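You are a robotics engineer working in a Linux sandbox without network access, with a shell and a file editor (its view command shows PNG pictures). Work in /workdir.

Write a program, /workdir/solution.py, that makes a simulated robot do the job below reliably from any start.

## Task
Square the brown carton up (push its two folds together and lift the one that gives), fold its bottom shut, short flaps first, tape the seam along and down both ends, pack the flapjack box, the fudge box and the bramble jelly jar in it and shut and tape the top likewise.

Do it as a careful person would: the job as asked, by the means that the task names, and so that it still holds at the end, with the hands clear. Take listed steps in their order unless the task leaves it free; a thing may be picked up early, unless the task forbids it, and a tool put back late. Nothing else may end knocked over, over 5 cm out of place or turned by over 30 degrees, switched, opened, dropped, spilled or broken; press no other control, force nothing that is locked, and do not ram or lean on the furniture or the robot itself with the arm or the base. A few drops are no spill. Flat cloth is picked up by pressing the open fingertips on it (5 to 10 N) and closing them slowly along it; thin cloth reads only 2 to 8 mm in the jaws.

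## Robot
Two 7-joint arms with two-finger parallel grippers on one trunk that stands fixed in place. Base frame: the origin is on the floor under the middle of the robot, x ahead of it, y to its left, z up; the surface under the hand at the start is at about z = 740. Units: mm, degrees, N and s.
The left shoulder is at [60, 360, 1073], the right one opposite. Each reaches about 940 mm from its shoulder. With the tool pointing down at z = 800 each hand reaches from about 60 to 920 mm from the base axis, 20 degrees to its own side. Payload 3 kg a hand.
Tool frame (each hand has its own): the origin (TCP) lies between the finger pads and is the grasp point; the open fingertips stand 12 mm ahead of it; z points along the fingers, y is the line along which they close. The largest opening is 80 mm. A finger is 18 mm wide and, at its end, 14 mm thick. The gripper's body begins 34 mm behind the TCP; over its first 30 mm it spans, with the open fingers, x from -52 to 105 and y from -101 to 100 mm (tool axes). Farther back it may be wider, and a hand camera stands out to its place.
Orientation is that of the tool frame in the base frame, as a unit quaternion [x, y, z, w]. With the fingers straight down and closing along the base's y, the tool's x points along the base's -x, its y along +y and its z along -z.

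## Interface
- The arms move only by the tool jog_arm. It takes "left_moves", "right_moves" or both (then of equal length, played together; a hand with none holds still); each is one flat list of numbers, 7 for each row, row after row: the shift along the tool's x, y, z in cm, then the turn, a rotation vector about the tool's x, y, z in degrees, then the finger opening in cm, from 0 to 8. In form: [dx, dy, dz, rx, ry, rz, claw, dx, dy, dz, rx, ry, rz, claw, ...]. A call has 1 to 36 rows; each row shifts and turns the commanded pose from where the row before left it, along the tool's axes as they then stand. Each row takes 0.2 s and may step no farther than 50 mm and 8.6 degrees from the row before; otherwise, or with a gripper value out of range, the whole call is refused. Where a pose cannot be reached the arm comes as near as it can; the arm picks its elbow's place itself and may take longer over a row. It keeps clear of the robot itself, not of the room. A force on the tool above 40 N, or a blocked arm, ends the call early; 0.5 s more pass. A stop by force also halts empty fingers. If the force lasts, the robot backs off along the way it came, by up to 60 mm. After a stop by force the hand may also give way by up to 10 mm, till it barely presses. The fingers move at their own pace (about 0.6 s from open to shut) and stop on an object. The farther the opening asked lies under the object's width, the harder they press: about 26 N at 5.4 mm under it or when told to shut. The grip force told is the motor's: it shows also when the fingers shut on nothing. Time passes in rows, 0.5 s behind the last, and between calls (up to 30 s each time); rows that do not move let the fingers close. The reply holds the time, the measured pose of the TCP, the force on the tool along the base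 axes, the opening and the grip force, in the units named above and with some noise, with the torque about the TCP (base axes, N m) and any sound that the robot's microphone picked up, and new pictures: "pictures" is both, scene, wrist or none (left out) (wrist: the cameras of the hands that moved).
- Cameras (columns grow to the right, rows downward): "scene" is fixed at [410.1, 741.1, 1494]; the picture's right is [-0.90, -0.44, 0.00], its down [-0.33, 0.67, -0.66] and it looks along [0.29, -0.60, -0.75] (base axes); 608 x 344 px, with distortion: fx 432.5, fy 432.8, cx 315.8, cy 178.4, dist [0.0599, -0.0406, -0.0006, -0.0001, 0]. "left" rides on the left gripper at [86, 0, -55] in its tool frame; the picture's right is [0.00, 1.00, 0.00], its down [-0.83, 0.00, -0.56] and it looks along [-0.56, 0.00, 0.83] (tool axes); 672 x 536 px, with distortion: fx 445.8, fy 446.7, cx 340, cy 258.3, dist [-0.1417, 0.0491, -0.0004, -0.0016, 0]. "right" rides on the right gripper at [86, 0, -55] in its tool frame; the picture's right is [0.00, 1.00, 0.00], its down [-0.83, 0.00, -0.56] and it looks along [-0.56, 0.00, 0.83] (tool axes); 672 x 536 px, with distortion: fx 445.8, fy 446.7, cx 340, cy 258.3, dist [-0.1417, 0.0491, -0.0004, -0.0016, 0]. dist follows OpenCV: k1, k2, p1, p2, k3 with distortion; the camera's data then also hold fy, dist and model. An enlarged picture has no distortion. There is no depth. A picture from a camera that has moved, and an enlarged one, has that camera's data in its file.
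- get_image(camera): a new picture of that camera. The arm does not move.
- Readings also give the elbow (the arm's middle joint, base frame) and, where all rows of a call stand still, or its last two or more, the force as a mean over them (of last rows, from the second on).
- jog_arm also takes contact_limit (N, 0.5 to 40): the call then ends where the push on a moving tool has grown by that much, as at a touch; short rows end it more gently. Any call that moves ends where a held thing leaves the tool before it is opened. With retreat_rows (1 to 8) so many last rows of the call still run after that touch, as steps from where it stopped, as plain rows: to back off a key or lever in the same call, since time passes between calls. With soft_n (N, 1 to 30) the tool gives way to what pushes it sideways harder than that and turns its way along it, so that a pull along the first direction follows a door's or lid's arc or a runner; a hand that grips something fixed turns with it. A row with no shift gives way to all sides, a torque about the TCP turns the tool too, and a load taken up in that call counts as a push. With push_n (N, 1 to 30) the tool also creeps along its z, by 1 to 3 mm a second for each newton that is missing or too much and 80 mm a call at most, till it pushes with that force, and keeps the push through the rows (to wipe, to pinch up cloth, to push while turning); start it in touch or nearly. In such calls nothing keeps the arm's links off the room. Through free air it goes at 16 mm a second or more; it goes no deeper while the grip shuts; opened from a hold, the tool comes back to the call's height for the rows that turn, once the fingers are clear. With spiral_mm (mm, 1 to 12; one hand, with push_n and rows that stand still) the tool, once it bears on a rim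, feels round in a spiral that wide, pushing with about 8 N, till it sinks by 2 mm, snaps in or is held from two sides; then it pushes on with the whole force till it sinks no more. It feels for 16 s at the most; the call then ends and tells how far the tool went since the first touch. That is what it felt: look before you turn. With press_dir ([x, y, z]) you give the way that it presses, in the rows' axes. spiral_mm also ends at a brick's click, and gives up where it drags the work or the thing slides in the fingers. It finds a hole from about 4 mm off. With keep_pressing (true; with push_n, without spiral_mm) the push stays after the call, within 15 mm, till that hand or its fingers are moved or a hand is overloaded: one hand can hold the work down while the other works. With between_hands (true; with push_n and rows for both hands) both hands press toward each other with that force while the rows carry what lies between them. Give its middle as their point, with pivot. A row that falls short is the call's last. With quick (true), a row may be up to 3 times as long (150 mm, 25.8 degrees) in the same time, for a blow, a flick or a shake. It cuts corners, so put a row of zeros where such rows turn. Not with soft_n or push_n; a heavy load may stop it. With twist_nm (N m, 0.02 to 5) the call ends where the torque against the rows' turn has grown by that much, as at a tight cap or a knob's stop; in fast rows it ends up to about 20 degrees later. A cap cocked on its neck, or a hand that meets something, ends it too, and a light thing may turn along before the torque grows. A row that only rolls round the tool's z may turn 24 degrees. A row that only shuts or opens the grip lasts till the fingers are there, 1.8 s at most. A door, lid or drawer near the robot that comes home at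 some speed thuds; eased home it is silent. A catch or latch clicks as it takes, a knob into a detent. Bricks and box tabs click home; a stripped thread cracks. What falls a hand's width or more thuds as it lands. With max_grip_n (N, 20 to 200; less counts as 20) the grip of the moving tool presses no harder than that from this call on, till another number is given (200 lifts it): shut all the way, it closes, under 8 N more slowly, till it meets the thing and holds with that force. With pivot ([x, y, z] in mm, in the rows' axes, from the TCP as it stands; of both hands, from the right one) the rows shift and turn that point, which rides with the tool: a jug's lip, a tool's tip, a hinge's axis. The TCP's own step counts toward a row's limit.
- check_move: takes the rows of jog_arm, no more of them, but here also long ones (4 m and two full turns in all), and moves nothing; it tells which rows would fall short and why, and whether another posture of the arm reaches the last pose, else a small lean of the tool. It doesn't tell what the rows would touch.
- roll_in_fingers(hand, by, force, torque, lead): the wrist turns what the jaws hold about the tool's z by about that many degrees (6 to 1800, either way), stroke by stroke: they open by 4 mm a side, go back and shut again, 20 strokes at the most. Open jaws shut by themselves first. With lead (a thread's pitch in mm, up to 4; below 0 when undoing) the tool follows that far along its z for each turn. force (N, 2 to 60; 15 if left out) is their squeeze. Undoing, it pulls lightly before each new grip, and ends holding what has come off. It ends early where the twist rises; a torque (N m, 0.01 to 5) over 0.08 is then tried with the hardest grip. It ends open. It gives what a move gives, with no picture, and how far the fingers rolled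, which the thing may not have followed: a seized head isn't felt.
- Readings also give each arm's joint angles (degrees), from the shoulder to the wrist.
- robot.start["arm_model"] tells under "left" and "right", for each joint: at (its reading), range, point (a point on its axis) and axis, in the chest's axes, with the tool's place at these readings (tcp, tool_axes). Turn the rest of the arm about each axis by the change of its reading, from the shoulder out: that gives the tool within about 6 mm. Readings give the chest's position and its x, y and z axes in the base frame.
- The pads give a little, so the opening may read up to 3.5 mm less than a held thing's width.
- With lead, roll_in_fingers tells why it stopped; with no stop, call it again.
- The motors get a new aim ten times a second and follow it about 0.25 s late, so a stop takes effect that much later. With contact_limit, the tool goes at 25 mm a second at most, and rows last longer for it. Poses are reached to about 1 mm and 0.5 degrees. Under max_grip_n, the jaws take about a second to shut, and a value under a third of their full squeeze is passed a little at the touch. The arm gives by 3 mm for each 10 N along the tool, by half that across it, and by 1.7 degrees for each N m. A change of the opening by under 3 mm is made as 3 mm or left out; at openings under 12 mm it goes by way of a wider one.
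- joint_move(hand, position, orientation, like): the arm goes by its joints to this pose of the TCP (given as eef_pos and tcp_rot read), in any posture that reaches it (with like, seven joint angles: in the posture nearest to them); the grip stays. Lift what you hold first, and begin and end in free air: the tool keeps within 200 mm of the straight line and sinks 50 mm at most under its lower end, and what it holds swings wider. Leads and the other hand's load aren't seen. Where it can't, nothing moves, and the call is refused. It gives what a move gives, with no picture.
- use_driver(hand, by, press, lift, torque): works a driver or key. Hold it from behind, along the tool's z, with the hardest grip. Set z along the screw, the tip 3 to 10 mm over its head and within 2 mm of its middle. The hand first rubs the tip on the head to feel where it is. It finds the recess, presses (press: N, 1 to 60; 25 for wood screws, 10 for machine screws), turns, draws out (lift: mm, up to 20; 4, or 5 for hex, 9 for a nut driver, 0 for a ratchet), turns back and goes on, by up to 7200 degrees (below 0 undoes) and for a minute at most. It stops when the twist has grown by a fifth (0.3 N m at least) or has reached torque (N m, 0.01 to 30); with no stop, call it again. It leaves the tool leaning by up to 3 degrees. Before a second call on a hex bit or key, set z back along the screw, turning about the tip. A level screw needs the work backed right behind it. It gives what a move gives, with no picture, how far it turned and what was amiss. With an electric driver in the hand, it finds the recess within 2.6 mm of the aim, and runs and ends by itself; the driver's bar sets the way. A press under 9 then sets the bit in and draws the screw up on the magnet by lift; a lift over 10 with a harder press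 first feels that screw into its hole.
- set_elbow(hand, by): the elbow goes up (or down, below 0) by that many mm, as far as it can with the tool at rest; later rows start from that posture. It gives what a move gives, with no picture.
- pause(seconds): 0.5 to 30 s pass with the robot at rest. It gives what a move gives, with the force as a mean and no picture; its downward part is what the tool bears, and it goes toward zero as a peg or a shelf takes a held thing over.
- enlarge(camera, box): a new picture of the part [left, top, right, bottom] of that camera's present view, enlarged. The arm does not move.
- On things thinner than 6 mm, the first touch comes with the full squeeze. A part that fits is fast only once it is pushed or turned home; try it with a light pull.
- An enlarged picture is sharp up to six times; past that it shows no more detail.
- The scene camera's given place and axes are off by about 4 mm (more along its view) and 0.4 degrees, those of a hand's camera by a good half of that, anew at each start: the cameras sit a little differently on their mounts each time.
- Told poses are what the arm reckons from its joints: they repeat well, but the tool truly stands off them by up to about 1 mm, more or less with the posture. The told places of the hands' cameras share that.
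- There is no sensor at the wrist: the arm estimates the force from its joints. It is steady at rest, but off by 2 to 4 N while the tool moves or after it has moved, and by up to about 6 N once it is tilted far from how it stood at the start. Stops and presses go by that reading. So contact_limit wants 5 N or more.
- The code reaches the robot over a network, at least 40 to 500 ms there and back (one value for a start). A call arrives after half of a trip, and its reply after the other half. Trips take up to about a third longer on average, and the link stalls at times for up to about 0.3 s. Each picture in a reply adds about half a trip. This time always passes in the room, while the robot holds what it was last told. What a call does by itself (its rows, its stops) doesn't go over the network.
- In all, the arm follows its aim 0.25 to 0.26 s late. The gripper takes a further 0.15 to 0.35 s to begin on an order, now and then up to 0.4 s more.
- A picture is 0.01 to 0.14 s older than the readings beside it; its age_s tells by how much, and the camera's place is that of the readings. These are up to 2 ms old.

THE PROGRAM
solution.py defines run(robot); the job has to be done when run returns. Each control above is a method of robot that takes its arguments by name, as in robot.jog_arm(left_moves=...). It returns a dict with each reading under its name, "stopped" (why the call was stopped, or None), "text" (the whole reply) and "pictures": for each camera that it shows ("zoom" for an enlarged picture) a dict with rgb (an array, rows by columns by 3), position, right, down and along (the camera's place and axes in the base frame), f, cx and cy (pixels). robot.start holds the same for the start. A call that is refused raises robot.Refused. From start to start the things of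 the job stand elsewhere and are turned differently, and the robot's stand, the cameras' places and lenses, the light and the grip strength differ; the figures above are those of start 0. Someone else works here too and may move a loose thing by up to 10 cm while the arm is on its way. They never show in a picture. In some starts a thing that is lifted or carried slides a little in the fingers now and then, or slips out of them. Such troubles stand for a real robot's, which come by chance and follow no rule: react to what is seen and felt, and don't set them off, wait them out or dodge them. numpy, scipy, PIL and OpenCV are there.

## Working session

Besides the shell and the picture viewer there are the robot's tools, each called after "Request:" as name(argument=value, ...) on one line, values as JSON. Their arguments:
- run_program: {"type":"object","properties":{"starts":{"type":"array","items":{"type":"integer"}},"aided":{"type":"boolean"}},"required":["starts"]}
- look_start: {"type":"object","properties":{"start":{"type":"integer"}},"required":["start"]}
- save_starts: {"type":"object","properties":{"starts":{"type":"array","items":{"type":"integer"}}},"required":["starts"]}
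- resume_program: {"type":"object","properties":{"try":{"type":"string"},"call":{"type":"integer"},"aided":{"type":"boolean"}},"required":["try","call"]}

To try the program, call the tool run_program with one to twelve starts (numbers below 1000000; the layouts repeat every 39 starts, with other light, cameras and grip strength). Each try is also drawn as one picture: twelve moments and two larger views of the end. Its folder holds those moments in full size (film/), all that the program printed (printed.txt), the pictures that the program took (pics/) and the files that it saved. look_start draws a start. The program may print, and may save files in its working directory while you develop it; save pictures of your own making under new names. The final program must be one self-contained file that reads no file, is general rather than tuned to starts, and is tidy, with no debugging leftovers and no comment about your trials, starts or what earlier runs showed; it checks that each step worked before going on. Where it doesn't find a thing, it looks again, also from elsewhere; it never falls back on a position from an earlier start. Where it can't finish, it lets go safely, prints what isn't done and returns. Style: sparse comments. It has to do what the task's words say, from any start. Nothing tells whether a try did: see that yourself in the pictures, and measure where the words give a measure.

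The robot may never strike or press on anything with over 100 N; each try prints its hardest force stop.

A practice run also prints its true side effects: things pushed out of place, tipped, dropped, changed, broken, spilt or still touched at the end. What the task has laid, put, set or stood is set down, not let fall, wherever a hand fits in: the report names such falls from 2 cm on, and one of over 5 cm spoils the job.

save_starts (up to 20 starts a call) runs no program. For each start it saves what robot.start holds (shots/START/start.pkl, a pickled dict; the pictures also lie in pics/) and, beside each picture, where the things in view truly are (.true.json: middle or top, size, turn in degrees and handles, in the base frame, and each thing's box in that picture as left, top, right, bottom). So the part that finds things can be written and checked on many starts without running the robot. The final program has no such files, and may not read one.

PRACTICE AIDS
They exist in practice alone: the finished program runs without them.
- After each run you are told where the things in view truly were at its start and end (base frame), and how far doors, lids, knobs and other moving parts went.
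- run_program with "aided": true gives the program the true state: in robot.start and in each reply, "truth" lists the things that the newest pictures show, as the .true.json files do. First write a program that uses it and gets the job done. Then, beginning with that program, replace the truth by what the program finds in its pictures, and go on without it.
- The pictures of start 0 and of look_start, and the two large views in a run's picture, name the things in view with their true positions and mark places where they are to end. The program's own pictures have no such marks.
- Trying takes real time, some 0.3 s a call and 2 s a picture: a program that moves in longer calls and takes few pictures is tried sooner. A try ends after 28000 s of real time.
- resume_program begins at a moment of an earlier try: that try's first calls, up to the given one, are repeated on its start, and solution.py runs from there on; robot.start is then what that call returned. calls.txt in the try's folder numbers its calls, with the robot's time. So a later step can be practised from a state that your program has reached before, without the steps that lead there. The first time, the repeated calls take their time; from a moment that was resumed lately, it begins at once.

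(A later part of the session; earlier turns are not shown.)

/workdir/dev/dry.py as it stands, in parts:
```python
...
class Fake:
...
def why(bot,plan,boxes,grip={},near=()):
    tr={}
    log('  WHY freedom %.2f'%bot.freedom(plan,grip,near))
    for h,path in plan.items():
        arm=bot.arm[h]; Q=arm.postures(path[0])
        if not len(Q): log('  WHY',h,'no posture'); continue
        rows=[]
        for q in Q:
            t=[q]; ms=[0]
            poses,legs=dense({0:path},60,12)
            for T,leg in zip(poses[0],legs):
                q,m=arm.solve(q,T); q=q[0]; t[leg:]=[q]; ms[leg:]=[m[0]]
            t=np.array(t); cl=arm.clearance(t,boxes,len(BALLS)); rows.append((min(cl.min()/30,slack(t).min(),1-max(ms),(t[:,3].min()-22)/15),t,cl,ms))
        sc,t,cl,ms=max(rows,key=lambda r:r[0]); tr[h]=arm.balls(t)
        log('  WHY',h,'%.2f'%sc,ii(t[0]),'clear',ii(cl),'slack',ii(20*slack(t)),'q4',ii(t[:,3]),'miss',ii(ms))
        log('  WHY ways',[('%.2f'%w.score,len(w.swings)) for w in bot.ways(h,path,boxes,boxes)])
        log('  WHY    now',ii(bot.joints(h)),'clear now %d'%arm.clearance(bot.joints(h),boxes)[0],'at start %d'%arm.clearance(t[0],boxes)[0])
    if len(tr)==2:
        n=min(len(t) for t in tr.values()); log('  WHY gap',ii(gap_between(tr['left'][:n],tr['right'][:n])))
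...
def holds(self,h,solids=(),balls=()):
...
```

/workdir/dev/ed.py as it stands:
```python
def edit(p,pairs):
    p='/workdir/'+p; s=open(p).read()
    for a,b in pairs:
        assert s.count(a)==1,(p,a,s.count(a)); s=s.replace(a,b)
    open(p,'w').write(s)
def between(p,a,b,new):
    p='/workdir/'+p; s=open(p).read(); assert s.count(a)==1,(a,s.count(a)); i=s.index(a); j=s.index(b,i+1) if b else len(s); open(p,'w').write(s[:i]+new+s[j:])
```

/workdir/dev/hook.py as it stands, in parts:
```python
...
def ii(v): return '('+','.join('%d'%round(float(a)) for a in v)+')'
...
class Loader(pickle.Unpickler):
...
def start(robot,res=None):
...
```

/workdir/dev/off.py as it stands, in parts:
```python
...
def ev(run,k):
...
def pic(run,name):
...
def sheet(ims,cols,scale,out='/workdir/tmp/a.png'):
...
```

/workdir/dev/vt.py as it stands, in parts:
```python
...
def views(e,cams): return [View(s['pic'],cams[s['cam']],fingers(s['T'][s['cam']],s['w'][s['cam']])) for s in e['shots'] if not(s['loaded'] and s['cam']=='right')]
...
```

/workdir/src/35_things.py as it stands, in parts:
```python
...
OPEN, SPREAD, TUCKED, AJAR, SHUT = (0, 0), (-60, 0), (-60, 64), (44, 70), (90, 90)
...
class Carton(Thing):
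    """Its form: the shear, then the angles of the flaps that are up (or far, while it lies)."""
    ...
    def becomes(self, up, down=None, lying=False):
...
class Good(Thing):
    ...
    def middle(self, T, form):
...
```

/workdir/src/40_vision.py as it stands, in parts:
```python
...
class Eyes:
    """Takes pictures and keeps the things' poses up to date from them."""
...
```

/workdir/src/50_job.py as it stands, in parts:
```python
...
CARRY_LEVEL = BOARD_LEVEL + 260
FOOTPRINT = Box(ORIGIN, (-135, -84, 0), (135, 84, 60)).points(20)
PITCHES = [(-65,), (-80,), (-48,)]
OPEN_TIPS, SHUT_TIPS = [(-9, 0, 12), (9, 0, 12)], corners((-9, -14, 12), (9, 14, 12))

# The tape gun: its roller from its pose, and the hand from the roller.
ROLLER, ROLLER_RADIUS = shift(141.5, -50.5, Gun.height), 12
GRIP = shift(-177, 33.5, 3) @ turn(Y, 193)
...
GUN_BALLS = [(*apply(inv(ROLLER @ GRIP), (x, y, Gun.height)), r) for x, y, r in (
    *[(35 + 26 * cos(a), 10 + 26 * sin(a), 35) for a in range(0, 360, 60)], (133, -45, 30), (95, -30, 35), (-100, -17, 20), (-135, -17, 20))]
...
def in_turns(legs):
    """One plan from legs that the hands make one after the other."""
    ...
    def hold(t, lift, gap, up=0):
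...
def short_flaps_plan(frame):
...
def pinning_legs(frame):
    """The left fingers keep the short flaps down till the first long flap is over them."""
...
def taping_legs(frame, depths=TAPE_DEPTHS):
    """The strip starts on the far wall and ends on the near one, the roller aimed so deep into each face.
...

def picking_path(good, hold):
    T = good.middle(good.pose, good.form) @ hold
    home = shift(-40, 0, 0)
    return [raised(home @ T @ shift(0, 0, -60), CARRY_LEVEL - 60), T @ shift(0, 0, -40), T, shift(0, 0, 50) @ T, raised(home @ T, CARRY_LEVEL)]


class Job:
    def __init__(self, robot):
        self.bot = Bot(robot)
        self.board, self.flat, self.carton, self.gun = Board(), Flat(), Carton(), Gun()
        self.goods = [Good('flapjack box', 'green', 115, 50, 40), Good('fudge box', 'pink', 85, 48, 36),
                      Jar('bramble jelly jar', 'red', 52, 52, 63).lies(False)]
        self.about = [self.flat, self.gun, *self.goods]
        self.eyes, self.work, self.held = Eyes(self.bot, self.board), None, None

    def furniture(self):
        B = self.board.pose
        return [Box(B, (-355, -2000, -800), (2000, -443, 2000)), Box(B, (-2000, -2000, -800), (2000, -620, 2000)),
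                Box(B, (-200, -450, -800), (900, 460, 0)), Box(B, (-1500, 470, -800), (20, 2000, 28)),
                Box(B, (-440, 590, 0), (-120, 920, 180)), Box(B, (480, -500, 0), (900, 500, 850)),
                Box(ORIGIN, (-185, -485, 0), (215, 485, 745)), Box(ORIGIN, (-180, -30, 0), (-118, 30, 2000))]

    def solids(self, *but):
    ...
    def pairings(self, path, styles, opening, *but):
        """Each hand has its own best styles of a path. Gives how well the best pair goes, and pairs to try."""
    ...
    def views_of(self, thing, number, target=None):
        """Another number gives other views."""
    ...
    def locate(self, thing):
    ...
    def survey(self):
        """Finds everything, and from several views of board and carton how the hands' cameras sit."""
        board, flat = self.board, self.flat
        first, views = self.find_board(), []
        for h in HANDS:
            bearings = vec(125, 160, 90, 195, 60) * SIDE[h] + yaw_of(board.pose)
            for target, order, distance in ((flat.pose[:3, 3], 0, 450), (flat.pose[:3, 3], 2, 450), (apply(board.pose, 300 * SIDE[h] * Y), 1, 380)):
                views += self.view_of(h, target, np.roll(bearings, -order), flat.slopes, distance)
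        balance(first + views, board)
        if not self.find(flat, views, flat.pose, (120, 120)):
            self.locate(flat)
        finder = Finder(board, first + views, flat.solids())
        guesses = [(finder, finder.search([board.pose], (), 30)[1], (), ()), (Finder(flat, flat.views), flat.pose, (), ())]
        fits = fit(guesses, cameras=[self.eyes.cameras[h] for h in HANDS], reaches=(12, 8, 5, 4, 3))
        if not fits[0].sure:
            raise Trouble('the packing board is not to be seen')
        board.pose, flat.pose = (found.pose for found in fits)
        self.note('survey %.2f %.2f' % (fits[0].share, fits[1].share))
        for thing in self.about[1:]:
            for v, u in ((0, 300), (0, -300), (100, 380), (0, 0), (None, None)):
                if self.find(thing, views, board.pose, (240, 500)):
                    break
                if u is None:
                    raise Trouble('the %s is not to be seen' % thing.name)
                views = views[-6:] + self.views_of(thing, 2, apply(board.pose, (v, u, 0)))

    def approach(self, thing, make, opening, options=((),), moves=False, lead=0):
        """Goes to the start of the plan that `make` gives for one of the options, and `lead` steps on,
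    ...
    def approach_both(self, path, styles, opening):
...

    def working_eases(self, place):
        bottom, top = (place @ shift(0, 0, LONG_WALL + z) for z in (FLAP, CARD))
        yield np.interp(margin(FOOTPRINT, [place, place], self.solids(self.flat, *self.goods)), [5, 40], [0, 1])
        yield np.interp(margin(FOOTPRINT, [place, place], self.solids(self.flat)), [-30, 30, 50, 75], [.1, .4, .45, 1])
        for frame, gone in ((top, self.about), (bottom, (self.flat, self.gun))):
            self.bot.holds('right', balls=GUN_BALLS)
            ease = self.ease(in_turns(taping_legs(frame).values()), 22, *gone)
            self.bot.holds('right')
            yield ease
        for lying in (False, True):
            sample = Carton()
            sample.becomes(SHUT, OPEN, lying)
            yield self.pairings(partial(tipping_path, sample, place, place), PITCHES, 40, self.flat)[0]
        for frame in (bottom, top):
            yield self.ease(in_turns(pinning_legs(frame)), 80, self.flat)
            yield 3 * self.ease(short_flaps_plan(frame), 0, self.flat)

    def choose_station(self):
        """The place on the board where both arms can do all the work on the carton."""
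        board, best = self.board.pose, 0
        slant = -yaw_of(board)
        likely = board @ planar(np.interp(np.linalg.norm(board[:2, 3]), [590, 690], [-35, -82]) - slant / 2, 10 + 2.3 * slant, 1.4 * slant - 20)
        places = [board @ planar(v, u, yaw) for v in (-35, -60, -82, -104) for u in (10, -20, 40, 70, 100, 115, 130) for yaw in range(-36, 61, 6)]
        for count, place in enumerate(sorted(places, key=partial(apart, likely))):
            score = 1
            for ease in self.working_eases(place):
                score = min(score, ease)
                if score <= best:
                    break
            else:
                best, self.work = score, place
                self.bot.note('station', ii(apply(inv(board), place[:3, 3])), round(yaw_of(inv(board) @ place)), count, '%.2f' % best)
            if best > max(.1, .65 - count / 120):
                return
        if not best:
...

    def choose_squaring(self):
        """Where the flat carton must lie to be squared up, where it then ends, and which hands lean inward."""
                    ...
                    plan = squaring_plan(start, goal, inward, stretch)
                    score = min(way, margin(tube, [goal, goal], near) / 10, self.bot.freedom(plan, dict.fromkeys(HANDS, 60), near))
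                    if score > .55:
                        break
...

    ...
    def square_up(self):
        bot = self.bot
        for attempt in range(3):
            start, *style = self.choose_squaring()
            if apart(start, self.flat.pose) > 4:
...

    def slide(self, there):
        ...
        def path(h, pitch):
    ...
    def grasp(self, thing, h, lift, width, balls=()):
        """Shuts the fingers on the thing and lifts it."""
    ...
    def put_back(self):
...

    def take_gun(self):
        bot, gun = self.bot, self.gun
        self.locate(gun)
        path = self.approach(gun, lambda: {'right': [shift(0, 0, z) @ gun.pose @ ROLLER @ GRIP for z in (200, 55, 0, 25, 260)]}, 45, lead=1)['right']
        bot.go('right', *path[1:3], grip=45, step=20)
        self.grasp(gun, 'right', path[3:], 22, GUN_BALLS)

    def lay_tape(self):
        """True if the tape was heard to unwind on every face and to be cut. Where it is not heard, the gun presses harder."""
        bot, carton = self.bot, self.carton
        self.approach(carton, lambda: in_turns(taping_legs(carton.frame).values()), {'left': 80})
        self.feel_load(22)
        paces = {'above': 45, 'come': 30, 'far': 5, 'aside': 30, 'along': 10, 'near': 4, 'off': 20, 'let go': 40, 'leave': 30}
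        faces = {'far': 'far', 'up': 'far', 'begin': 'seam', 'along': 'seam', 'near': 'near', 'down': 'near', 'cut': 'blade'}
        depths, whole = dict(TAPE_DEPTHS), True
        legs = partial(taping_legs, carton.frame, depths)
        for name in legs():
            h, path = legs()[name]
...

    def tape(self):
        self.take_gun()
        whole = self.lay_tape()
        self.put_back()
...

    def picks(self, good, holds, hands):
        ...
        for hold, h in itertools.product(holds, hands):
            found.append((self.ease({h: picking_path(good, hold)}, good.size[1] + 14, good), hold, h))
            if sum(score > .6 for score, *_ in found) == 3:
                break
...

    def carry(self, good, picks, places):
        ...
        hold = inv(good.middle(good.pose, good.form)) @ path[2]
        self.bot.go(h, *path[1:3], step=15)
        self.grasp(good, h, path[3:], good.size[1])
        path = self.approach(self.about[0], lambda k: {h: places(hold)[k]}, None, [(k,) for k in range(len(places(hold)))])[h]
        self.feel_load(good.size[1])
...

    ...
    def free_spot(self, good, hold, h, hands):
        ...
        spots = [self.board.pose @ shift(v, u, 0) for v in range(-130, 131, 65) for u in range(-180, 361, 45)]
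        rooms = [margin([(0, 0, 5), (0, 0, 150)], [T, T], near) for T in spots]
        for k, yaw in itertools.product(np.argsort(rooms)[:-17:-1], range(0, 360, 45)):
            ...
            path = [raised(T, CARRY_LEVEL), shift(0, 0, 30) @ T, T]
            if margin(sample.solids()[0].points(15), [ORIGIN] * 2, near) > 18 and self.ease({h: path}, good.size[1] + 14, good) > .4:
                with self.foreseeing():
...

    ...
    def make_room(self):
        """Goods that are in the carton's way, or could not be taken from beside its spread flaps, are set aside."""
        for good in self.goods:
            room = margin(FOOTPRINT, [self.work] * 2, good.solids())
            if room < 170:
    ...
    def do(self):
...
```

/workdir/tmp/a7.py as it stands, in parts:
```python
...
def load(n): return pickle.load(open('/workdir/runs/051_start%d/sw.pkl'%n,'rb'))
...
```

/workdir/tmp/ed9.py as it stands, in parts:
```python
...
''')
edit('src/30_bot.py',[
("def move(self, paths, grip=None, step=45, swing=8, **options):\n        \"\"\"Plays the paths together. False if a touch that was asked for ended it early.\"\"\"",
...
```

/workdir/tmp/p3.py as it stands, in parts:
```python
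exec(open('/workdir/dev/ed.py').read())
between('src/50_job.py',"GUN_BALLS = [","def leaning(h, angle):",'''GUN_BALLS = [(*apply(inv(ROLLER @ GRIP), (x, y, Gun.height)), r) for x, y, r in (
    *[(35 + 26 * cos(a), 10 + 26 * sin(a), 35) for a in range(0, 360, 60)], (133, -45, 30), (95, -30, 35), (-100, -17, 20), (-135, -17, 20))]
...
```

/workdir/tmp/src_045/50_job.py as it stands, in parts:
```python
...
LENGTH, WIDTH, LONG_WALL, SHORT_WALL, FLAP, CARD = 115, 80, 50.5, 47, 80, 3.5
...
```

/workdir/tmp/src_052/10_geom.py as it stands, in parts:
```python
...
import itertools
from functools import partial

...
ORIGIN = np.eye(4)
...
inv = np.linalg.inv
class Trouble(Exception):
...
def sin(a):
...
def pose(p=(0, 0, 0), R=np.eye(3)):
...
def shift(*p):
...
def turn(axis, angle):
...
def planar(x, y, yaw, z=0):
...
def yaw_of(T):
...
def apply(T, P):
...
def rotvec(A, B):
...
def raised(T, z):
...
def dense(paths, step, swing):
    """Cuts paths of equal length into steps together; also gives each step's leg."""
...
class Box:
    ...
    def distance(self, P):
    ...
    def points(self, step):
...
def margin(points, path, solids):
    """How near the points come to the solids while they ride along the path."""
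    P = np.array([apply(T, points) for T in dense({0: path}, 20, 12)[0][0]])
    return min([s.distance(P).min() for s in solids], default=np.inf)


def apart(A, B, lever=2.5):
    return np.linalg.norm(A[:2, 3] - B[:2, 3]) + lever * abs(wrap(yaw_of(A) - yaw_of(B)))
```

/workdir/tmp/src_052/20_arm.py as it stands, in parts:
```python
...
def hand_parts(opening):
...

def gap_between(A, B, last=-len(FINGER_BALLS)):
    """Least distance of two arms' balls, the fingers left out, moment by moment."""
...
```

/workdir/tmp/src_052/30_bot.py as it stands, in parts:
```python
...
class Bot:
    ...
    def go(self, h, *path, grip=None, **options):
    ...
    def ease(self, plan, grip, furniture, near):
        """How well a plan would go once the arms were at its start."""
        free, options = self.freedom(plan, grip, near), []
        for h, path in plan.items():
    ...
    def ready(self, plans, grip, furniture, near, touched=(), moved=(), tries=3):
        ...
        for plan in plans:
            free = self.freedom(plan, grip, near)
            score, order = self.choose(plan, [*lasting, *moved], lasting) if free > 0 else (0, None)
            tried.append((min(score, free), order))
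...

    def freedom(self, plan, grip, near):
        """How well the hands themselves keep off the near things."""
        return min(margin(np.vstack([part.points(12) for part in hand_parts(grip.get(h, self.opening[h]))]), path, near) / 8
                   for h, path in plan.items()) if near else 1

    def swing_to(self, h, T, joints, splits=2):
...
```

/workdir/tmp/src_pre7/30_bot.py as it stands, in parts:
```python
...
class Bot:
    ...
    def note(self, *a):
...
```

```bash
cd /workdir; sh dev/sm.sh 052_start60 260 14; grep -n "^== " runs/052_start60/log.txt | tail -3; tail -32 runs/052_start60/log.txt | cut -c1-170; ls runs/052_start60; tail -12 runs/052_start60/calls.txt | cut -c1-250
```

```text
2 make_room: room flapjack box 134 [left, right] True
2 make_room: ! 20 jog_arm stopped in row 4 (right hand): the force on the tool passed its limit at 40 N (the readings are from after the {}
2 make_room: 20 66s TROUBLE a move was stopped in row 4 (right hand): the force on the tool passed its limit at 40 N (the readings are from after the stop)
2 make_room: room flapjack box 134 [left, right] True
2 make_room: ! 32 jog_arm stopped in row 4 (right hand): the force on the tool passed its limit at 40 N (the readings are from after the {}
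2 make_room: 32 98s TROUBLE a move was stopped in row 4 (right hand): the force on the tool passed its limit at 40 N (the readings are from after the stop)
2 make_room: room flapjack box 133 [left, right] True
2 make_room: ! 44 jog_arm stopped in row 4 (right hand): the force on the tool passed its limit at 40 N (the readings are from after the {}
2 make_room: 44 130s TROUBLE a move was stopped in row 4 (right hand): the force on the tool passed its limit at 40 N (the readings are from after the stop)
2 make_room: end call 48 real 274 s cpu 71
Stopped: a move was stopped in row 4 (right hand): the force on the tool passed its limit at 40 N (the readings are from after the stop). Not done: sq
1:== 0 survey call 0 real 0 cpu 0
14:== 1 choose_station call 12 real 56 cpu 4
17:== 2 make_room call 12 real 77 cpu 4
    19 e7 confirm flapjack box 0.6 1.1 1.00 81 0.7 83 err(-0.2,0.8,0.4)  
  ! 20 jog_arm stopped in row 4 (right hand): the force on the tool passed its limit at 40 N (the readings are from after the {}
20 66s TROUBLE a move was stopped in row 4 (right hand): the force on the tool passed its limit at 40 N (the readings are from after the stop) l e(1,-1,0) F(1,-2,0) r e(0
    room flapjack box 134 ['left', 'right'] True
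    ready 0 [0.0, 0.0, 0.0, 0.0, 0.0, 0.0, 0.0, 0.0, 0.0, 0.0] None
    ready 0 [1.0] [('l',)]
    ready 2 [0.0, 0.13, 1.0] [('r',)]
    ready 3 [0.0, 0.0, 0.0, 1.0] [('l',)]
    26 e8 find flapjack box ['1.6 1.00 103'] err(-0.3,0.8,0.3)  (-19,1,-6)
    ready 0 [0.0] None
    ready 0 [1.0] [('l',)]
    ready 2 [0.0, 0.13, 1.0] [('r',)]
    ready 0 [0.56] [('r',)]
    31 e9 confirm flapjack box 0.9 1.1 1.00 83 1.1 83 err(-0.6,1.2,0.3)  
  ! 32 jog_arm stopped in row 4 (right hand): the force on the tool passed its limit at 40 N (the readings are from after the {}
32 98s TROUBLE a move was stopped in row 4 (right hand): the force on the tool passed its limit at 40 N (the readings are from after the stop) l e(1,0,0) F(0,-1,-2) r e(0
    room flapjack box 133 ['left', 'right'] True
    ready 0 [0.0, 0.0, 0.0, 0.0, 0.0, 0.0, 0.0, 0.0, 0.0, 0.0] None
    ready 0 [1.0] [('l',)]
    ready 2 [0.0, 0.13, 1.0] [('r',)]
    ready 3 [0.0, 0.0, 0.0, 1.0] [('l',)]
    38 e10 find flapjack box ['1.4 1.00 102'] err(-0.3,0.5,0.4)  (-19,1,-6)
    ready 0 [0.0] None
    ready 0 [1.0] [('l',)]
    ready 2 [0.0, 0.13, 1.0] [('r',)]
    ready 0 [0.56] [('r',)]
    43 e11 confirm flapjack box 0.9 1.1 1.00 82 1.1 83 err(-0.2,0.8,0.4)  
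  ! 44 jog_arm stopped in row 4 (right hand): the force on the tool passed its limit at 40 N (the readings are from after the {}
44 130s TROUBLE a move was stopped in row 4 (right hand): the force on the tool passed its limit at 40 N (the readings are from after the stop) l e(1,0,0) F(-2,-1,-1) r e
    ready 0 [1.0] [('l',)]
    ready 2 [0.0, 0.13, 1.0] [('r',)]
end call 48 real 274 s cpu 71
calls.txt
ev
film
film.png
log.txt
pics
printed.txt
solution.py
st
37 113.3 s jog_arm
38 113.4 s get_image
39 119.5 s jog_arm
40 120.7 s jog_arm
41 126.2 s jog_arm
42 128.2 s jog_arm
43 128.3 s get_image
44 130.1 s jog_arm
45 131.9 s jog_arm
46 134.1 s jog_arm
47 135.0 s jog_arm
48 140.7 s jog_arm
```

```bash
cd /workdir; cat > tmp/c4.py <<'EOF'
exec(open('/workdir/dev/off.py').read())
e=ev('052_start60',7); g=e['after']; B=e['board'].pose; v=e['args'][0][0]
T=v.pose@turn(Z,-90)  # camera -> tool
p,hid=Loader(open(v.file,'rb')).load()
cam=pose((86,0,-55),np.column_stack([(0,1,0),(-.829,0,-.559),(-.559,0,.829)]))
H=v.pose@inv(cam)@shift(0,0,40)
print('hand in board',ii(apply(inv(B),H[:3,3])),(inv(B)@H)[:3,:3].round(2).tolist())
print('good',ii(apply(inv(B),g.middle(g.pose,g.form)[:3,3])),g.form,yaw_of(inv(B)@g.pose)); print('hold',(inv(g.middle(g.pose,g.form))@H).round(2).tolist())
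for k,part in enumerate(hand_parts(64)):
    P=apply(inv(B)@H,part.points(4)); print(k,ii(P.min(0)),ii(P.max(0)),'lowest at',ii(P[P[:,2].argmin()]))
print({k:(t['centre'],t.get('tilt')) for k,t in e['TR'].items() if 'flap' in k and 'box' in k})
sheet([pic('052_start60',os.path.basename(f)[:-4]) for f in sorted(glob.glob('/workdir/runs/052_start60/ev/v01[4-9]*'))+sorted(glob.glob('/workdir/runs/052_start60/ev/v026*'))],3,.75)
EOF
python3 tmp/c4.py
```

```text
hand in board (-79,420,23) [[0.73, -0.01, 0.69], [0.22, -0.94, -0.24], [0.65, 0.33, -0.69]]
good (-50,417,14) [-19.5   0.7  -6. ] -0.3147198407022872
hold [[0.72, -0.0, 0.7, -28.97], [-0.01, -1.0, 0.0, 0.37], [0.7, -0.01, -0.72, 9.29], [0.0, 0.0, 0.0, 1.0]]
0 (-168,329,0) (-87,546,143) lowest at (-116,520,0)
1 (-171,405,15) (-124,451,70) lowest at (-147,435,15)
2 (-76,438,109) (-41,473,142) lowest at (-73,465,109)
3 (-90,372,19) (-64,394,48) lowest at (-77,385,19)
4 (-96,370,31) (-76,396,56) lowest at (-90,389,31)
5 (-110,367,36) (-80,401,73) lowest at (-96,391,36)
6 (-89,446,-6) (-63,467,22) lowest at (-77,459,-6)
7 (-95,450,4) (-75,475,29) lowest at (-90,469,4)
8 (-110,452,6) (-80,486,43) lowest at (-96,476,6)
{'flapjack box': ([808.0, -90.0, 767.0], 19)}
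```

View /workdir/tmp/a.png

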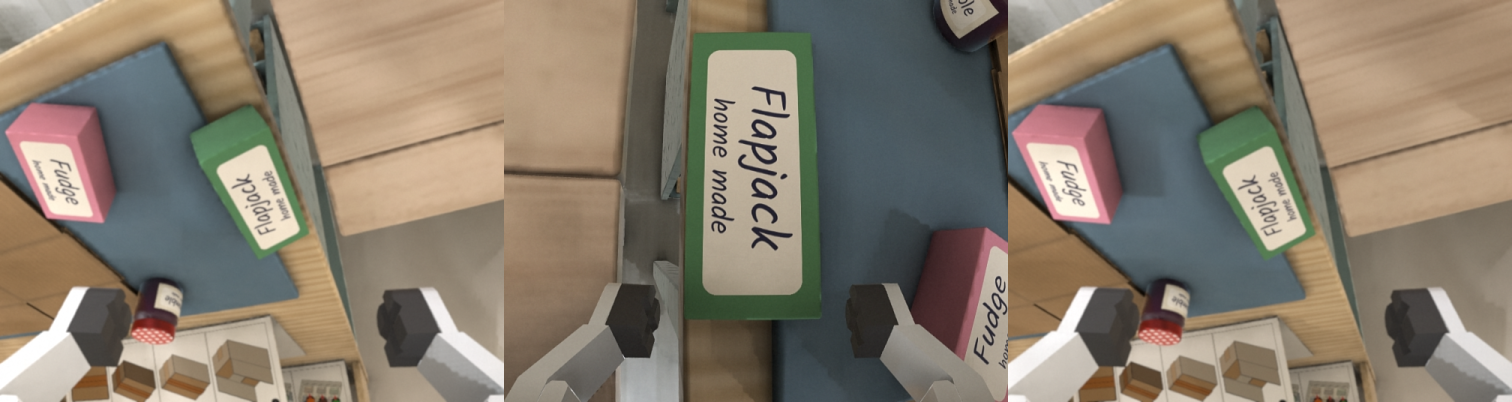

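```bash
cd /workdir; cat > tmp/p4.py <<'EOF'
exec(open('/workdir/dev/ed.py').read())
edit('src/30_bot.py',[
("free, options = self.freedom(plan, grip, near), []","free, options = self.freedom(plan, grip, furniture + near), []"),
("            free = self.freedom(plan, grip, near)\n","            free = self.freedom(plan, grip, furniture + near)\n"),
('''    def freedom(self, plan, grip, near):
        """How well the hands themselves keep off the near things."""
        return min(margin(np.vstack([part.points(12) for part in hand_parts(grip.get(h, self.opening[h]))]), path, near) / 8
                   for h, path in plan.items()) if near else 1
''','''    def freedom(self, plan, grip, solids):
        """How well the hands themselves keep off the solids."""
        return min(margin(hand_points(grip.get(h, self.opening[h])), path, solids) / 8 for h, path in plan.items())
'''),
])
edit('src/20_arm.py',[
("def gap_between(A, B,",'''@lru_cache
def hand_points(opening):
    return np.vstack([part.points(12) for part in hand_parts(opening)])


def gap_between(A, B,'''),
])
edit('src/10_geom.py',[("from functools import partial","from functools import lru_cache, partial"),
('''    P = np.array([apply(T, points) for T in dense({0: path}, 20, 12)[0][0]])
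    return min([s.distance(P).min() for s in solids], default=np.inf)
''','''    P = np.array([apply(T, points) for T in dense({0: path}, 20, 12)[0][0]])
    middles, least = P.mean(1), np.inf
    radius = np.linalg.norm(P[0] - middles[0], axis=1).max()
    for solid in sorted(solids, key=lambda s: s.distance(middles).min()):
        least = solid.distance(P[solid.distance(middles) - radius < least]).min(initial=least)
    return least
''')])
edit('src/50_job.py',[
("Box(B, (-200, -450, -800), (900, 460, 0)), Box(B, (-1500","Box(B, (-200, -450, -800), (900, 460, -12)), Box(B, (-1500"),
("self.eyes, self.work, self.held = Eyes(self.bot, self.board), None, None","self.eyes, self.work, self.gun_place, self.held, self.missed = Eyes(self.bot, self.board), None, None, None, []"),
("""                views = views[-6:] + self.views_of(thing, 2, apply(board.pose, (v, u, 0)))
""","""                views = views[-6:] + self.views_of(thing, 2, apply(board.pose, (v, u, 0)))
        self.gun_place = self.gun.pose
"""),
("""        self.take_gun()
        whole""","""        if self.taping_ease(self.carton.frame, self.carton, self.gun) < .25:
            place = self.best_place(self.carton.pose, self.taping_eases)
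            if apart(place, self.carton.pose) > 8:
                self.slide(place)
        self.take_gun()
        whole"""),
("""        bot = self.bot
        styles = [(pitch, camera_up) for pitch in (0, -35, 35) for camera_up in (False, True)]
        plan = self.approach_both(partial(sliding_path, self.carton, there), styles, 80)""","""        bot = self.bot
        plan = self.approach_both(partial(sliding_path, self.carton, there), SLIDING_STYLES, 80)"""),
("PITCHES = [(-65,), (-80,), (-48,)]\n","PITCHES = [(-65,), (-80,), (-48,)]\nSLIDING_STYLES = list(itertools.product((0, -35, 35), (False, True)))\n"),
("""def picking_path(good, hold):""",'''def gun_path(place, skew=0):
    """The hand on its way down to the gun's handle, leaning by `skew` away from the wall."""
    return [place @ shift(0, min(z, 55) * sin(skew), z) @ ROLLER @ GRIP @ turn(X, skew) for z in (260, 200, 55, 25, 0)]


def picking_path(good, hold):'''),
("""            found.append((self.ease({h: picking_path(good, hold)}, good.size[1] + 14, good), hold, h))
""","""            path, opening = picking_path(good, hold), good.size[1] + 14
            if margin(hand_points(opening), path[2:3], self.board.solids()) > 3:
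                again = any(np.abs(path[2] - T).max() < 8 and np.linalg.norm(rotvec(path[2], T)) < .1 for T in self.missed)
                found.append((min(self.ease({h: path}, opening, good), .16 if again else 1), hold, h))
"""),
("""        self.bot.go(h, *path[1:3], step=15)
        self.grasp(good, h, path[3:], good.size[1])
""","""        self.missed.append(path[2])
        self.bot.go(h, *path[1:3], step=15)
        self.grasp(good, h, path[3:], good.size[1])
        self.missed.pop()
"""),
])
between('src/50_job.py',"    def working_eases(self, place):","    def choose_squaring(self):",'''    def taping_ease(self, frame, *but):
        self.bot.holds('right', balls=GUN_BALLS)
        ease = self.ease(in_turns(taping_legs(frame).values()), 22, *but)
        self.bot.holds('right')
        return ease

    def taping_eases(self, place):
        carton = self.carton
        yield margin(FOOTPRINT, [carton.pose, place], self.solids(carton)) / 20
        yield self.taping_ease(place @ shift(0, 0, carton.height), carton, self.gun)
        yield 2 * self.pairings(partial(sliding_path, carton, place), SLIDING_STYLES, 80, carton)[0]

    def working_eases(self, place):
        bottom, top = (place @ shift(0, 0, LONG_WALL + z) for z in (FLAP, CARD))
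        yield np.interp(margin(FOOTPRINT, [place], self.solids(self.flat, *self.goods)), [5, 40], [0, 1])
        yield np.interp(margin(FOOTPRINT, [place], self.solids(self.flat)), [-30, 30, 50, 75], [.38, .42, .45, 1])
        yield self.taping_ease(top, *self.about)
        yield self.taping_ease(bottom, self.flat, self.gun, *self.goods)
        for lying in (False, True):
            sample = Carton()
            sample.becomes(SHUT, OPEN, lying)
            yield self.pairings(partial(tipping_path, sample, place, place), PITCHES, 40, self.flat, *self.goods)[0]
        for frame in (bottom, top):
            yield self.ease(in_turns(pinning_legs(frame)), 80, self.flat, *self.goods)
            yield 3 * self.ease(short_flaps_plan(frame), 0, self.flat, *self.goods)

    def best_place(self, likely, eases):
        """The place on the board whose least ease is greatest; the farther the search goes from the likely one, the less will do."""
        board, best = self.board.pose, (0, None)
        places = [board @ planar(v, u, yaw) for v in (-35, -60, -82, -104) for u in range(-20, 251, 30) for yaw in range(-36, 61, 6)]
        for count, place in enumerate(sorted(places, key=partial(apart, likely))):
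            score = 1
            for ease in eases(place):
                score = min(score, ease)
                if score <= best[0]:
                    break
            else:
                best = score, place
                self.bot.note('station', ii(apply(inv(board), place[:3, 3])), round(yaw_of(inv(board) @ place)), count, '%.2f' % score)
            if best[0] > max(.1, .65 - count / 120):
                break
        if not best[0]:
            raise Trouble('there is no place on the board where both arms can work')
        return best[1]

    def choose_station(self):
        """The place where both arms can do all the work on the carton."""
        board, slant = self.board.pose, -yaw_of(self.board.pose)
        v = np.interp(np.linalg.norm(board[:2, 3]), [590, 690], [-35, -82]) - slant / 2
        self.work = self.best_place(board @ planar(v, 10 + 3 * slant, 1.4 * slant - 20), self.working_eases)

''')
between('src/50_job.py',"    def take_gun(self):","    def lay_tape(self):",'''    def take_gun(self):
        """A gun that lies too near the wall for an upright hand is taken aslant and put in its place first."""
        bot, gun = self.bot, self.gun
        for _ in range(3):
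            self.locate(gun)
            skew = next((a for a in (0, 12) if self.ease({'right': gun_path(gun.pose, a)}, 45, gun) > .2), 24)
            path = self.approach(gun, lambda: {'right': gun_path(gun.pose, skew)[1:]}, 45, lead=1)['right']
            bot.go('right', *path[1:], grip=45, step=20)
            self.grasp(gun, 'right', [path[2], raised(path[0], CARRY_LEVEL + 30)], 22, GUN_BALLS)
            if apart(gun.pose, self.gun_place) > 15:
                gun.pose, self.held = self.gun_place, ('right', gun, gun_path(self.gun_place))
            if not skew:
                return
            self.put_back()
        raise Trouble('the tape gun is out of reach')

''')
s=open('/workdir/src/50_job.py').read()
for a,b in (("[goal, goal]","[goal]"),("[T, T], near","[T], near"),("[ORIGIN] * 2, near","[ORIGIN], near"),("[self.work] * 2, good","[self.work], good")):
    assert s.count(a)==1,a; s=s.replace(a,b)
s=s.replace("for z in (260, 200, 55, 25, 0)]","for z in (260, 200, 55, 25, 0)]")
open('/workdir/src/50_job.py','w').write(s)
EOF
python3 tmp/p4.py; sed -i 's/bot.freedom(plan,grip,near))/bot.freedom(plan,grip,boxes))/' dev/dry.py; sh dev/build.sh; W=330 bash dev/drys.sh 14 21 22 23 31 38 0 3
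```

```text
21: room flapjack box 135 ['left', 'right'] True flapjack[ 0.0 ] room fudge box 23 ['left', 'right'] True fudge[ 0.0 ] pressed slid flapjack[ 0.0 ] fudge[ 0.0 ] bramble[ 0.0 0.0 ] (353,34s) | station (-104,100,0) 42 14 0.42 squaring -75 -15 (-120,115,0) () 15 1.00 0.70
14: room fudge box 4 ['left', 'right'] True pressed slid room fudge box 4 ['left', 'right'] True down[ 0.0 ] flapjack[ 0.0 ] fudge[ 0.21 0.0 ] bramble[ 0.0 0.0 ] (331,40s) | station (-104,160,0) 42 1 0.40 squaring -75 -15 (-104,160,0) () 15 0.56 0.56
22: room flapjack box 40 ['left', 'right'] True flapjack[ 0.0 ] room fudge box 26 ['left', 'right'] True fudge[ 0.0 0.0 0.0 ] pressed slid flapjack[ 0.0 0.0 ] down[ 0.0 ] bramble[ 0.0 0.0 ] (352,43s) | station (-104,130,0) 42 0 0.42 squaring -75 -48 (-120,115,0) ('right',) 15 1.00 0.39
23: room flapjack box 10 ['left', 'right'] True room fudge box 31 ['left', 'right'] True pressed slid room flapjack box 10 ['left', 'right'] True bramble[ 0.06 ] flapjack[ 0.0 0.0 ] down[ 0.0 0.29 ] bramble[ 0.0 0.0 ] (353,39s) | station (-104,130,0) 42 1 0.41 squaring -75 -15 (-120,115,0) () 15 1.00 0.56
38: room fudge box -8 ['left', 'right'] True pressed lift[ 0.0 0.21 ] slid short[ 0.29 ] flapjack[ 0.0 0.0 ] down[ 0.0 ] bramble[ 0.0 0.0 ] (331,42s) | station (-104,130,0) 42 1 0.39 squaring -75 -33 (-104,130,0) () 15 1.00 0.94
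31: room flapjack box 80 ['left', 'right'] True room fudge box 19 ['left', 'right'] True fudge[ 0.0 ] room bramble jelly jar 154 ['right'] True bramble[ 0.0 0.0 0.0 0.0 ] pressed[ 0.0 ] pressed lift[ 0.0 ] slid room flapjack box 80 ['left', 'right'] True flapjack[ 0.0 ] spread[ 0.0 0.0 ] flapjack[ 0.0 0.0 ] fudge[ 0.0 0.0 ] bram
0: (283,20s) | station (-35,10,0) -18 1 0.66 squaring 1 -15 (-35,10,0) ('left',) 0 1.00 1.00
3: (282,16s) | station (-82,10,0) -18 0 0.66 squaring 10 5 (-82,10,0) () 0 1.00 1.00
```

```bash
cd /workdir; cat > tmp/b8.py <<'EOF'
import sys; N=int(sys.argv[1]); sys.argv=['x','b8'+sys.argv[1]]; __name__='lib'
exec(open('/workdir/dev/dry.py').read())
j=start(Fake(N)); j.survey(); j.choose_station(); B=j.board.pose
print(N,[(g.name[:3],ii([*apply(inv(B),g.pose[:3,3])[:2],yaw_of(inv(B)@g.pose)]),ii(g.form)) for g in j.goods])
_p,_f=Job.picks,Job.free_spot
def picks(self,good,holds,hands):
    r=_p(self,good,holds,hands); print('  picks',good.name,len(holds),hands,[(h,ii(hold[:3,3]),ii(100*hold[:3,2])) for hold,h in r][:4]); return r
def fs(self,good,hold,h,hands):
    r=_f(self,good,hold,h,hands); print('  spot',r and ii(apply(inv(B),r[-1][:3,3]))); return r
Job.picks,Job.free_spot=picks,fs
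j.make_room()
EOF
export OMP_NUM_THREADS=1; (for n in 14 31; do timeout 200 python3 tmp/b8.py $n; done > tmp/o1.txt 2>&1 & for n in 23 38; do timeout 200 python3 tmp/b8.py $n; done > tmp/o2.txt 2>&1; wait); cat tmp/o1.txt tmp/o2.txt | sed "s/'//g" | cut -c1-200
```

```text
14 [(fla, (20,358,96), (0,0,0)), (fud, (-146,301,108), (0,0,0)), (bra, (143,327,45), (0,0,0))]
  picks flapjack box 6 [left, right] [(right, (-12,0,14), (-34,0,-94))]
  picks fudge box 90 (left, right) [(left, (0,0,8), (0,0,-100)), (right, (0,0,8), (0,0,-100)), (left, (0,0,8), (0,0,-100))]
  spot None
  spot None
  spot None
  picks bramble jelly jar 6 [right] [(right, (0,0,26), (0,0,-100)), (right, (0,0,26), (0,0,-100)), (right, (0,0,26), (0,0,-100))]
31 [(fla, (17,383,110), (0,0,0)), (fud, (-84,342,70), (0,0,0)), (bra, (136,334,45), (0,0,0))]
  picks flapjack box 6 [left, right] []
  picks flapjack box 90 (left, right) [(right, (0,0,10), (0,0,-100)), (right, (0,0,10), (42,0,-91)), (right, (-29,0,10), (0,0,-100)), (right, (0,0,10), (0,0,-100))]
  spot None
  spot None
  spot None
  spot None
  picks fudge box 90 (left, right) [(right, (0,0,8), (0,0,-100)), (right, (0,0,8), (0,0,-100)), (left, (0,0,8), (42,0,-91))]
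  spot (65,270,28)
  picks bramble jelly jar 6 [right] []
  picks bramble jelly jar 24 (left, right) [(right, (0,0,20), (42,0,-91)), (right, (0,0,20), (30,30,-91)), (right, (0,0,20), (30,-30,-91))]
  spot (-65,360,52)
23 [(fla, (-5,320,-95), (0,0,0)), (fud, (-148,307,-35), (0,0,0)), (bra, (71,327,45), (0,0,0))]
  picks flapjack box 90 (left, right) [(right, (29,0,10), (-42,0,-91)), (right, (29,0,10), (-71,0,-71)), (right, (29,0,10), (0,17,-98))]
  spot None
  spot None
  spot None
  picks fudge box 6 [left, right] []
  picks fudge box 90 (left, right) [(left, (0,0,8), (0,0,-100)), (right, (0,0,8), (0,0,-100)), (left, (0,0,8), (0,0,-100))]
  spot (-130,360,28)
  picks bramble jelly jar 6 [right] [(right, (0,0,26), (0,0,-100)), (right, (0,0,26), (0,0,-100)), (right, (0,0,26), (0,0,-100))]
38 [(fla, (51,373,-28), (0,0,0)), (fud, (-112,267,-164), (0,0,0)), (bra, (110,243,45), (0,0,0))]
  picks flapjack box 6 [left, right] [(right, (0,0,14), (34,0,-94)), (right, (-12,0,14), (34,0,-94)), (right, (12,0,14), (34,0,-94))]
  picks fudge box 90 (left, right) [(left, (0,0,8), (0,0,-100)), (right, (0,0,8), (0,0,-100)), (left, (0,0,8), (0,0,-100))]
  spot (-130,360,28)
  picks bramble jelly jar 6 [right] [(right, (0,0,26), (0,0,-100)), (right, (0,0,26), (0,0,-100)), (right, (0,0,26), (0,0,-100))]
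```

```bash
cd /workdir; cat > tmp/p5.py <<'EOF'
exec(open('/workdir/dev/ed.py').read())
edit('src/50_job.py',[
("[.38, .42, .45, 1])","[.1, .4, .45, 1])"),
("yield self.taping_ease(bottom, self.flat, self.gun, *self.goods)","yield self.taping_ease(bottom, self.flat, self.gun)"),
("PITCHES, 40, self.flat, *self.goods)[0]","PITCHES, 40, self.flat)[0]"),
("80, self.flat, *self.goods)\n","80, self.flat)\n"),
("0, self.flat, *self.goods)\n","0, self.flat)\n"),
("for u in range(-20, 251, 30) for yaw","for u in (115, *range(-20, 251, 30)) for yaw"),
("10 + 3 * slant","10 + 2.3 * slant"),
("self.carton, self.gun) < .25:","self.carton, self.gun) < .3:"),
])
EOF
python3 tmp/p5.py; sh dev/build.sh; W=400 bash dev/drys.sh 14 21 22 23 31 38
```

```text
21: room flapjack box 135 ['left', 'right'] True flapjack[ 0.0 ] room fudge box 23 ['left', 'right'] True fudge[ 0.0 ] pressed slid flapjack[ 0.0 ] fudge[ 0.0 ] bramble[ 0.0 0.0 ] (353,39s) | station (-104,100,0) 42 2 0.37 squaring -75 -15 (-120,115,0) () 15 1.00 0.70
14: room fudge box 24 ['left', 'right'] True pressed lift[ 0.19 ] squared[ gap54/37 ] slid flapjack[ 0.0 ] down[ 0.0 0.29 ] bramble[ 0.0 0.0 ] (330,43s) | station (-104,130,0) 42 4 0.31 squaring -75 -48 (-120,115,0) ('right',) 15 1.00 0.37
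23: room flapjack box 17 ['left', 'right'] True room fudge box 42 ['left', 'right'] True pressed slid room flapjack box 17 ['left', 'right'] True bramble[ 0.06 ] flapjack[ 0.0 0.0 ] fudge[ 0.0 ] bramble[ 0.0 0.0 ] (352,32s) | station (-104,115,0) 42 0 0.33 squaring -75 -15 (-120,115,0) () 15 1.00 0.56
22: room flapjack box 40 ['left', 'right'] True flapjack[ 0.0 ] room fudge box 26 ['left', 'right'] True fudge[ 0.0 0.0 0.0 ] pressed slid flapjack[ 0.0 0.0 ] down[ 0.0 ] bramble[ 0.0 0.0 ] (352,39s) | station (-104,130,0) 42 3 0.38 squaring -75 -48 (-120,115,0) ('right',) 15 1.00 0.39
38: room fudge box 5 ['left', 'right'] True pressed lift[ 0.0 0.21 ] slid slid flapjack[ 0.0 0.0 ] fudge[ 0.0 ] bramble[ 0.0 0.0 ] (343,38s) | station (-82,115,0) 42 5 0.61 squaring -75 -33 (-104,100,0) () 15 1.00 0.69
31: room fudge box 30 ['left', 'right'] True fudge[ 0.0 ] room bramble jelly jar 164 ['right'] True bramble[ 0.0 0.0 0.0 ] pressed[ 0.0 0.0 ] pressed slid flapjack[ 0.0 0.28 ] fudge[ 0.0 ] bramble[ 0.0 0.0 ] (353,45s) | station (-104,115,0) 42 0 0.40 squaring -75 -48 (-120,115,0) ('right',) 15 1.22 0.53
```

```bash
cd /workdir; cat > tmp/c5.py <<'EOF'
exec(open('/workdir/dev/off.py').read())
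for run in ['052_start%d'%n for n in (42,46,57,73,53,62,77)]:
    DEV['run']=run; out=[]
    for k in (4,5,6,7,8,9,10,11,12,13,16,17,18):
        f='/workdir/runs/%s/st/%d.pkl'%(run,k)
        if not os.path.exists(f): break
        class L(Loader):
            def persistent_load(self,name): return globals()[name] if isinstance(name,str) else None
        d=L(open(f,'rb')).load()[5]; D=inv(d['work'])@d['carton'].pose
        out.append('%d%s'%(k,ii([*D[:2,3],yaw_of(D)])))
    print(run[-2:],*out)
EOF
python3 tmp/c5.py; grep "^==" runs/052_start42/log.txt | cut -d' ' -f2,3 | tr '\n' ' '
```

```text
42 4(-6,16,19) 5(-2,0,0) 6(-3,1,0) 7(-4,1,0) 8(-2,2,-1) 9(1,0,0) 10(-1,2,0) 11(-1,0,-3) 12(-1,0,-3) 13(-2,-3,-3) 16(-2,-3,-3) 17(-5,-3,-3) 18(-3,-2,-3)
46 4(-4,14,12) 5(0,0,0) 6(-2,0,1) 7(-3,0,0) 8(-3,0,0) 9(-2,0,1) 10(-1,1,0) 11(-1,0,-1) 12(-1,0,-1) 13(-1,0,-1) 16(-1,0,-1) 17(-4,-8,-1) 18(-3,-6,-1)
57 4(-3,11,19) 5(1,-1,0) 6(1,-1,0) 7(0,-2,0) 8(3,-2,0) 9(5,-1,1) 10(0,1,0) 11(-1,-1,-1) 12(-1,-1,-1) 13(-2,-3,-2) 16(-2,-3,-2) 17(-3,-4,-2) 18(-4,-4,-2)
73 4(-2,9,18) 5(0,-1,0) 6(0,-2,0) 7(-2,0,0) 8(-2,-3,0) 9(-2,-5,0) 10(-2,0,0) 11(-1,-1,0) 12(-1,-1,0) 13(-2,-3,-1) 16(-2,-3,-1) 17(-1,-3,-1) 18(-1,-3,-1)
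53 4(7,10,-41) 5(2,0,0) 6(0,1,-1) 7(0,0,-2) 8(-3,6,-2)
62 4(2,26,-42) 5(2,0,0) 6(0,0,-1) 7(-1,-1,-1) 8(-4,4,-1)
77 4(9,13,-41) 5(2,-1,0) 6(0,-2,-1) 7(-1,-2,-1) 8(-4,2,-1)
0 survey 1 choose_station 2 make_room 3 square_up 4 tip_over 5 spread_long_flaps 6 fold_short_flaps 7 fold_long_flaps 8 tape 9 tip_over 10 tip_over 11 make_room 12 spread_long_flaps 13 pack 14 pack 15 pack 16 fold_short_flaps 17 fold_long_flaps 18 tape 
```

```bash
cd /workdir; for n in 25 7 28; do echo "-- $n"; awk '/^== (8|18) /{f=1} /^== (9) /{f=0} f' tmp/dry_start$n/log.txt | grep -v heard | grep "ready\|==\|WHY\|??\|station" | cut -c1-230; done
```

```text
-- 25
== 8 tape call 91 real 14 cpu 14
    ready 0 [0.58] [('r',)]
    ready 0 [0.67] [('r', '(-92,-26,92,126,26,69,-21)')]
    ready 0 [0.15] [('r', '(-131,-33,136,96,132,85,80)'), ('l',)]
    ready 0 [0.94] [('r', '(-138,20,158,104,67,38,-18)', '(-92,-55,79,120,46,92,-37)')]
    ready 0 [1.0] [('l',)]
    ready 0 [1.0] [('r', '(-34,-62,49,145,54,81,-65)')]
== 18 tape call 253 real 24 cpu 22
    ready 0 [0.58] [('r',)]
    ready 0 [0.58] [('r',)]
    ready 0 [0.16] [('r',), ('l', '(-41,-40,90,143,57,28,-5)')]
    ready 0 [0.52] [('r', '(-100,21,152,143,52,70,-1)', '(-123,4,128,123,-3,72,2)')]
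    ready 0 [0.89] [('l',)]
    ready 0 [0.85] [('r', '(-27,-53,53,154,56,64,-65)')]
    ready 0 [1.0] [('l',)]
    ready 2 [-11.17, -9.82, 1.0] [('r',)]
-- 7
== 8 tape call 81 real 8 cpu 7
    ready 0 [0.58] [('r',)]
    ready 0 [1.0] [('r', '(49,3,-33,124,15,55,-38)', '(87,38,-91,125,36,74,-30)')]
    ready 0 [0.66] [('r', '(43,30,-39,97,131,80,77)'), ('l',)]
    ready 0 [1.0] [('r', '(-89,-38,82,121,34,82,-29)')]
    ready 0 [1.0] [('l',)]
    ready 0 [1.0] [('r',)]
== 18 tape call 258 real 17 cpu 16
    ready 0 [0.58] [('r',)]
    ready 0 [0.58] [('r',)]
    ready 0 [0.0] None
  WHY freedom -0.75
  WHY right 0.77 (16,31,-6,98,123,76,65) clear (29,29,29,29,29,35,37,35,34,34,35,37,36,36,36,36,36,36,35,46,53,63,63,63,63,65,67,65,65,65,66) slack (41,41,41,41,41,38,37,37,38,39,40,40,37,37,37,37,37,37,35,26,23,17,15,18,19,20,21,
  WHY ways [('0.77', 2), ('0.75', 2), ('0.75', 2), ('0.73', 2), ('0.69', 2), ('0.15', 2), ('0.07', 2)]
  WHY    now (-127,3,132,123,-3,72,1) clear now 20 at start 28
  WHY left 1.00 (132,44,-88,138,67,32,-19) clear (42,42,45,53,53,53,53,53,53,53,53,53,53,54,76,76,76,76,76,76,76,76,76,76,76,76,76,76,76,76,76) slack (32,32,37,48,48,48,48,48,48,48,48,48,48,40,43,70,67,64,64,64,64,64,64,64,64,64,6
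  WHY ways [('1.00', 1), ('0.91', 1), ('1.00', 2), ('1.00', 2), ('0.77', 2), ('0.16', 2), ('1.00', 1), ('0.72', 1), ('0.07', 1)]
  WHY    now (-36,-55,57,151,60,68,-71) clear now 39 at start 42
  WHY gap (186,186,176,172,172,191,171,155,158,154,131,125,58,38,80,90,39,38,23,37,42,60,68,60,67,56,47,58,54,151,131)
    ready 0 [1.0] [('l',)]
    ready 2 [-10.57, -9.12, 0.86] [('r', '(17,-27,-11,143,-6,64,5)')]
    ready 0 [0.66] [('r', '(33,-3,-17,123,67,71,35)', '(16,31,-6,98,123,76,65)'), ('l', '(-48,-44,92,138,66,32,-19)')]
    ready 0 [0.82] [('r', '(-88,-32,82,122,29,79,-25)')]
    ready 0 [1.0] [('l',)]
  ?? call 297 arm gap 186 bad 7 (13,9) left 1 (-67,-8,81,133,53,57,-113) 7
    ready 0 [1.0] [('r',)]
    ready 0 [1.0] [('l',)]
    ready 2 [-10.57, -9.12, 1.0] [('r',)]
-- 28
== 8 tape call 91 real 27 cpu 27
    station (-60,10,0) -12 0 0.21
    station (-60,10,0) -18 3 0.25
    station (-60,40,0) -12 4 0.40
    station (-35,40,0) -12 14 0.46
    station (-60,10,0) 6 23 0.57
    ready 0 [1.0] [('l',), ('r', '(131,30,-109,145,91,61,-116)')]
    ready 0 [1.0] [('l',)]
    ready 0 [0.87] [('r',)]
    ready 0 [0.58] [('r',)]
    ready 0 [0.58] [('r',)]
    ready 0 [0.2] [('r', '(51,58,-56,69,147,96,97)'), ('l',)]
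    ready 0 [1.0] [('r', '(125,25,-121,103,115,115,1)', '(88,64,-103,117,54,99,-37)')]
    ready 0 [1.0] [('l',)]
    ready 0 [0.84] [('r', '(143,63,-126,141,58,82,-62)')]
== 18 tape call 263 real 45 cpu 43
    ready 0 [0.58] [('r',)]
    ready 0 [0.58] [('r',)]
    ready 0 [0.58] [('r', '(41,38,-31,94,133,83,72)'), ('l', '(91,-11,-56,148,-53,22,68)')]
    ready 0 [1.0] [('r', '(-86,-39,84,119,36,84,-24)')]
    ready 0 [1.0] [('l',)]
    ready 0 [1.0] [('r',)]
    ready 0 [1.0] [('l',)]
    ready 4 [-14.13, -13.21, -1.11, -1.46, 1.0] [('r',)]
```

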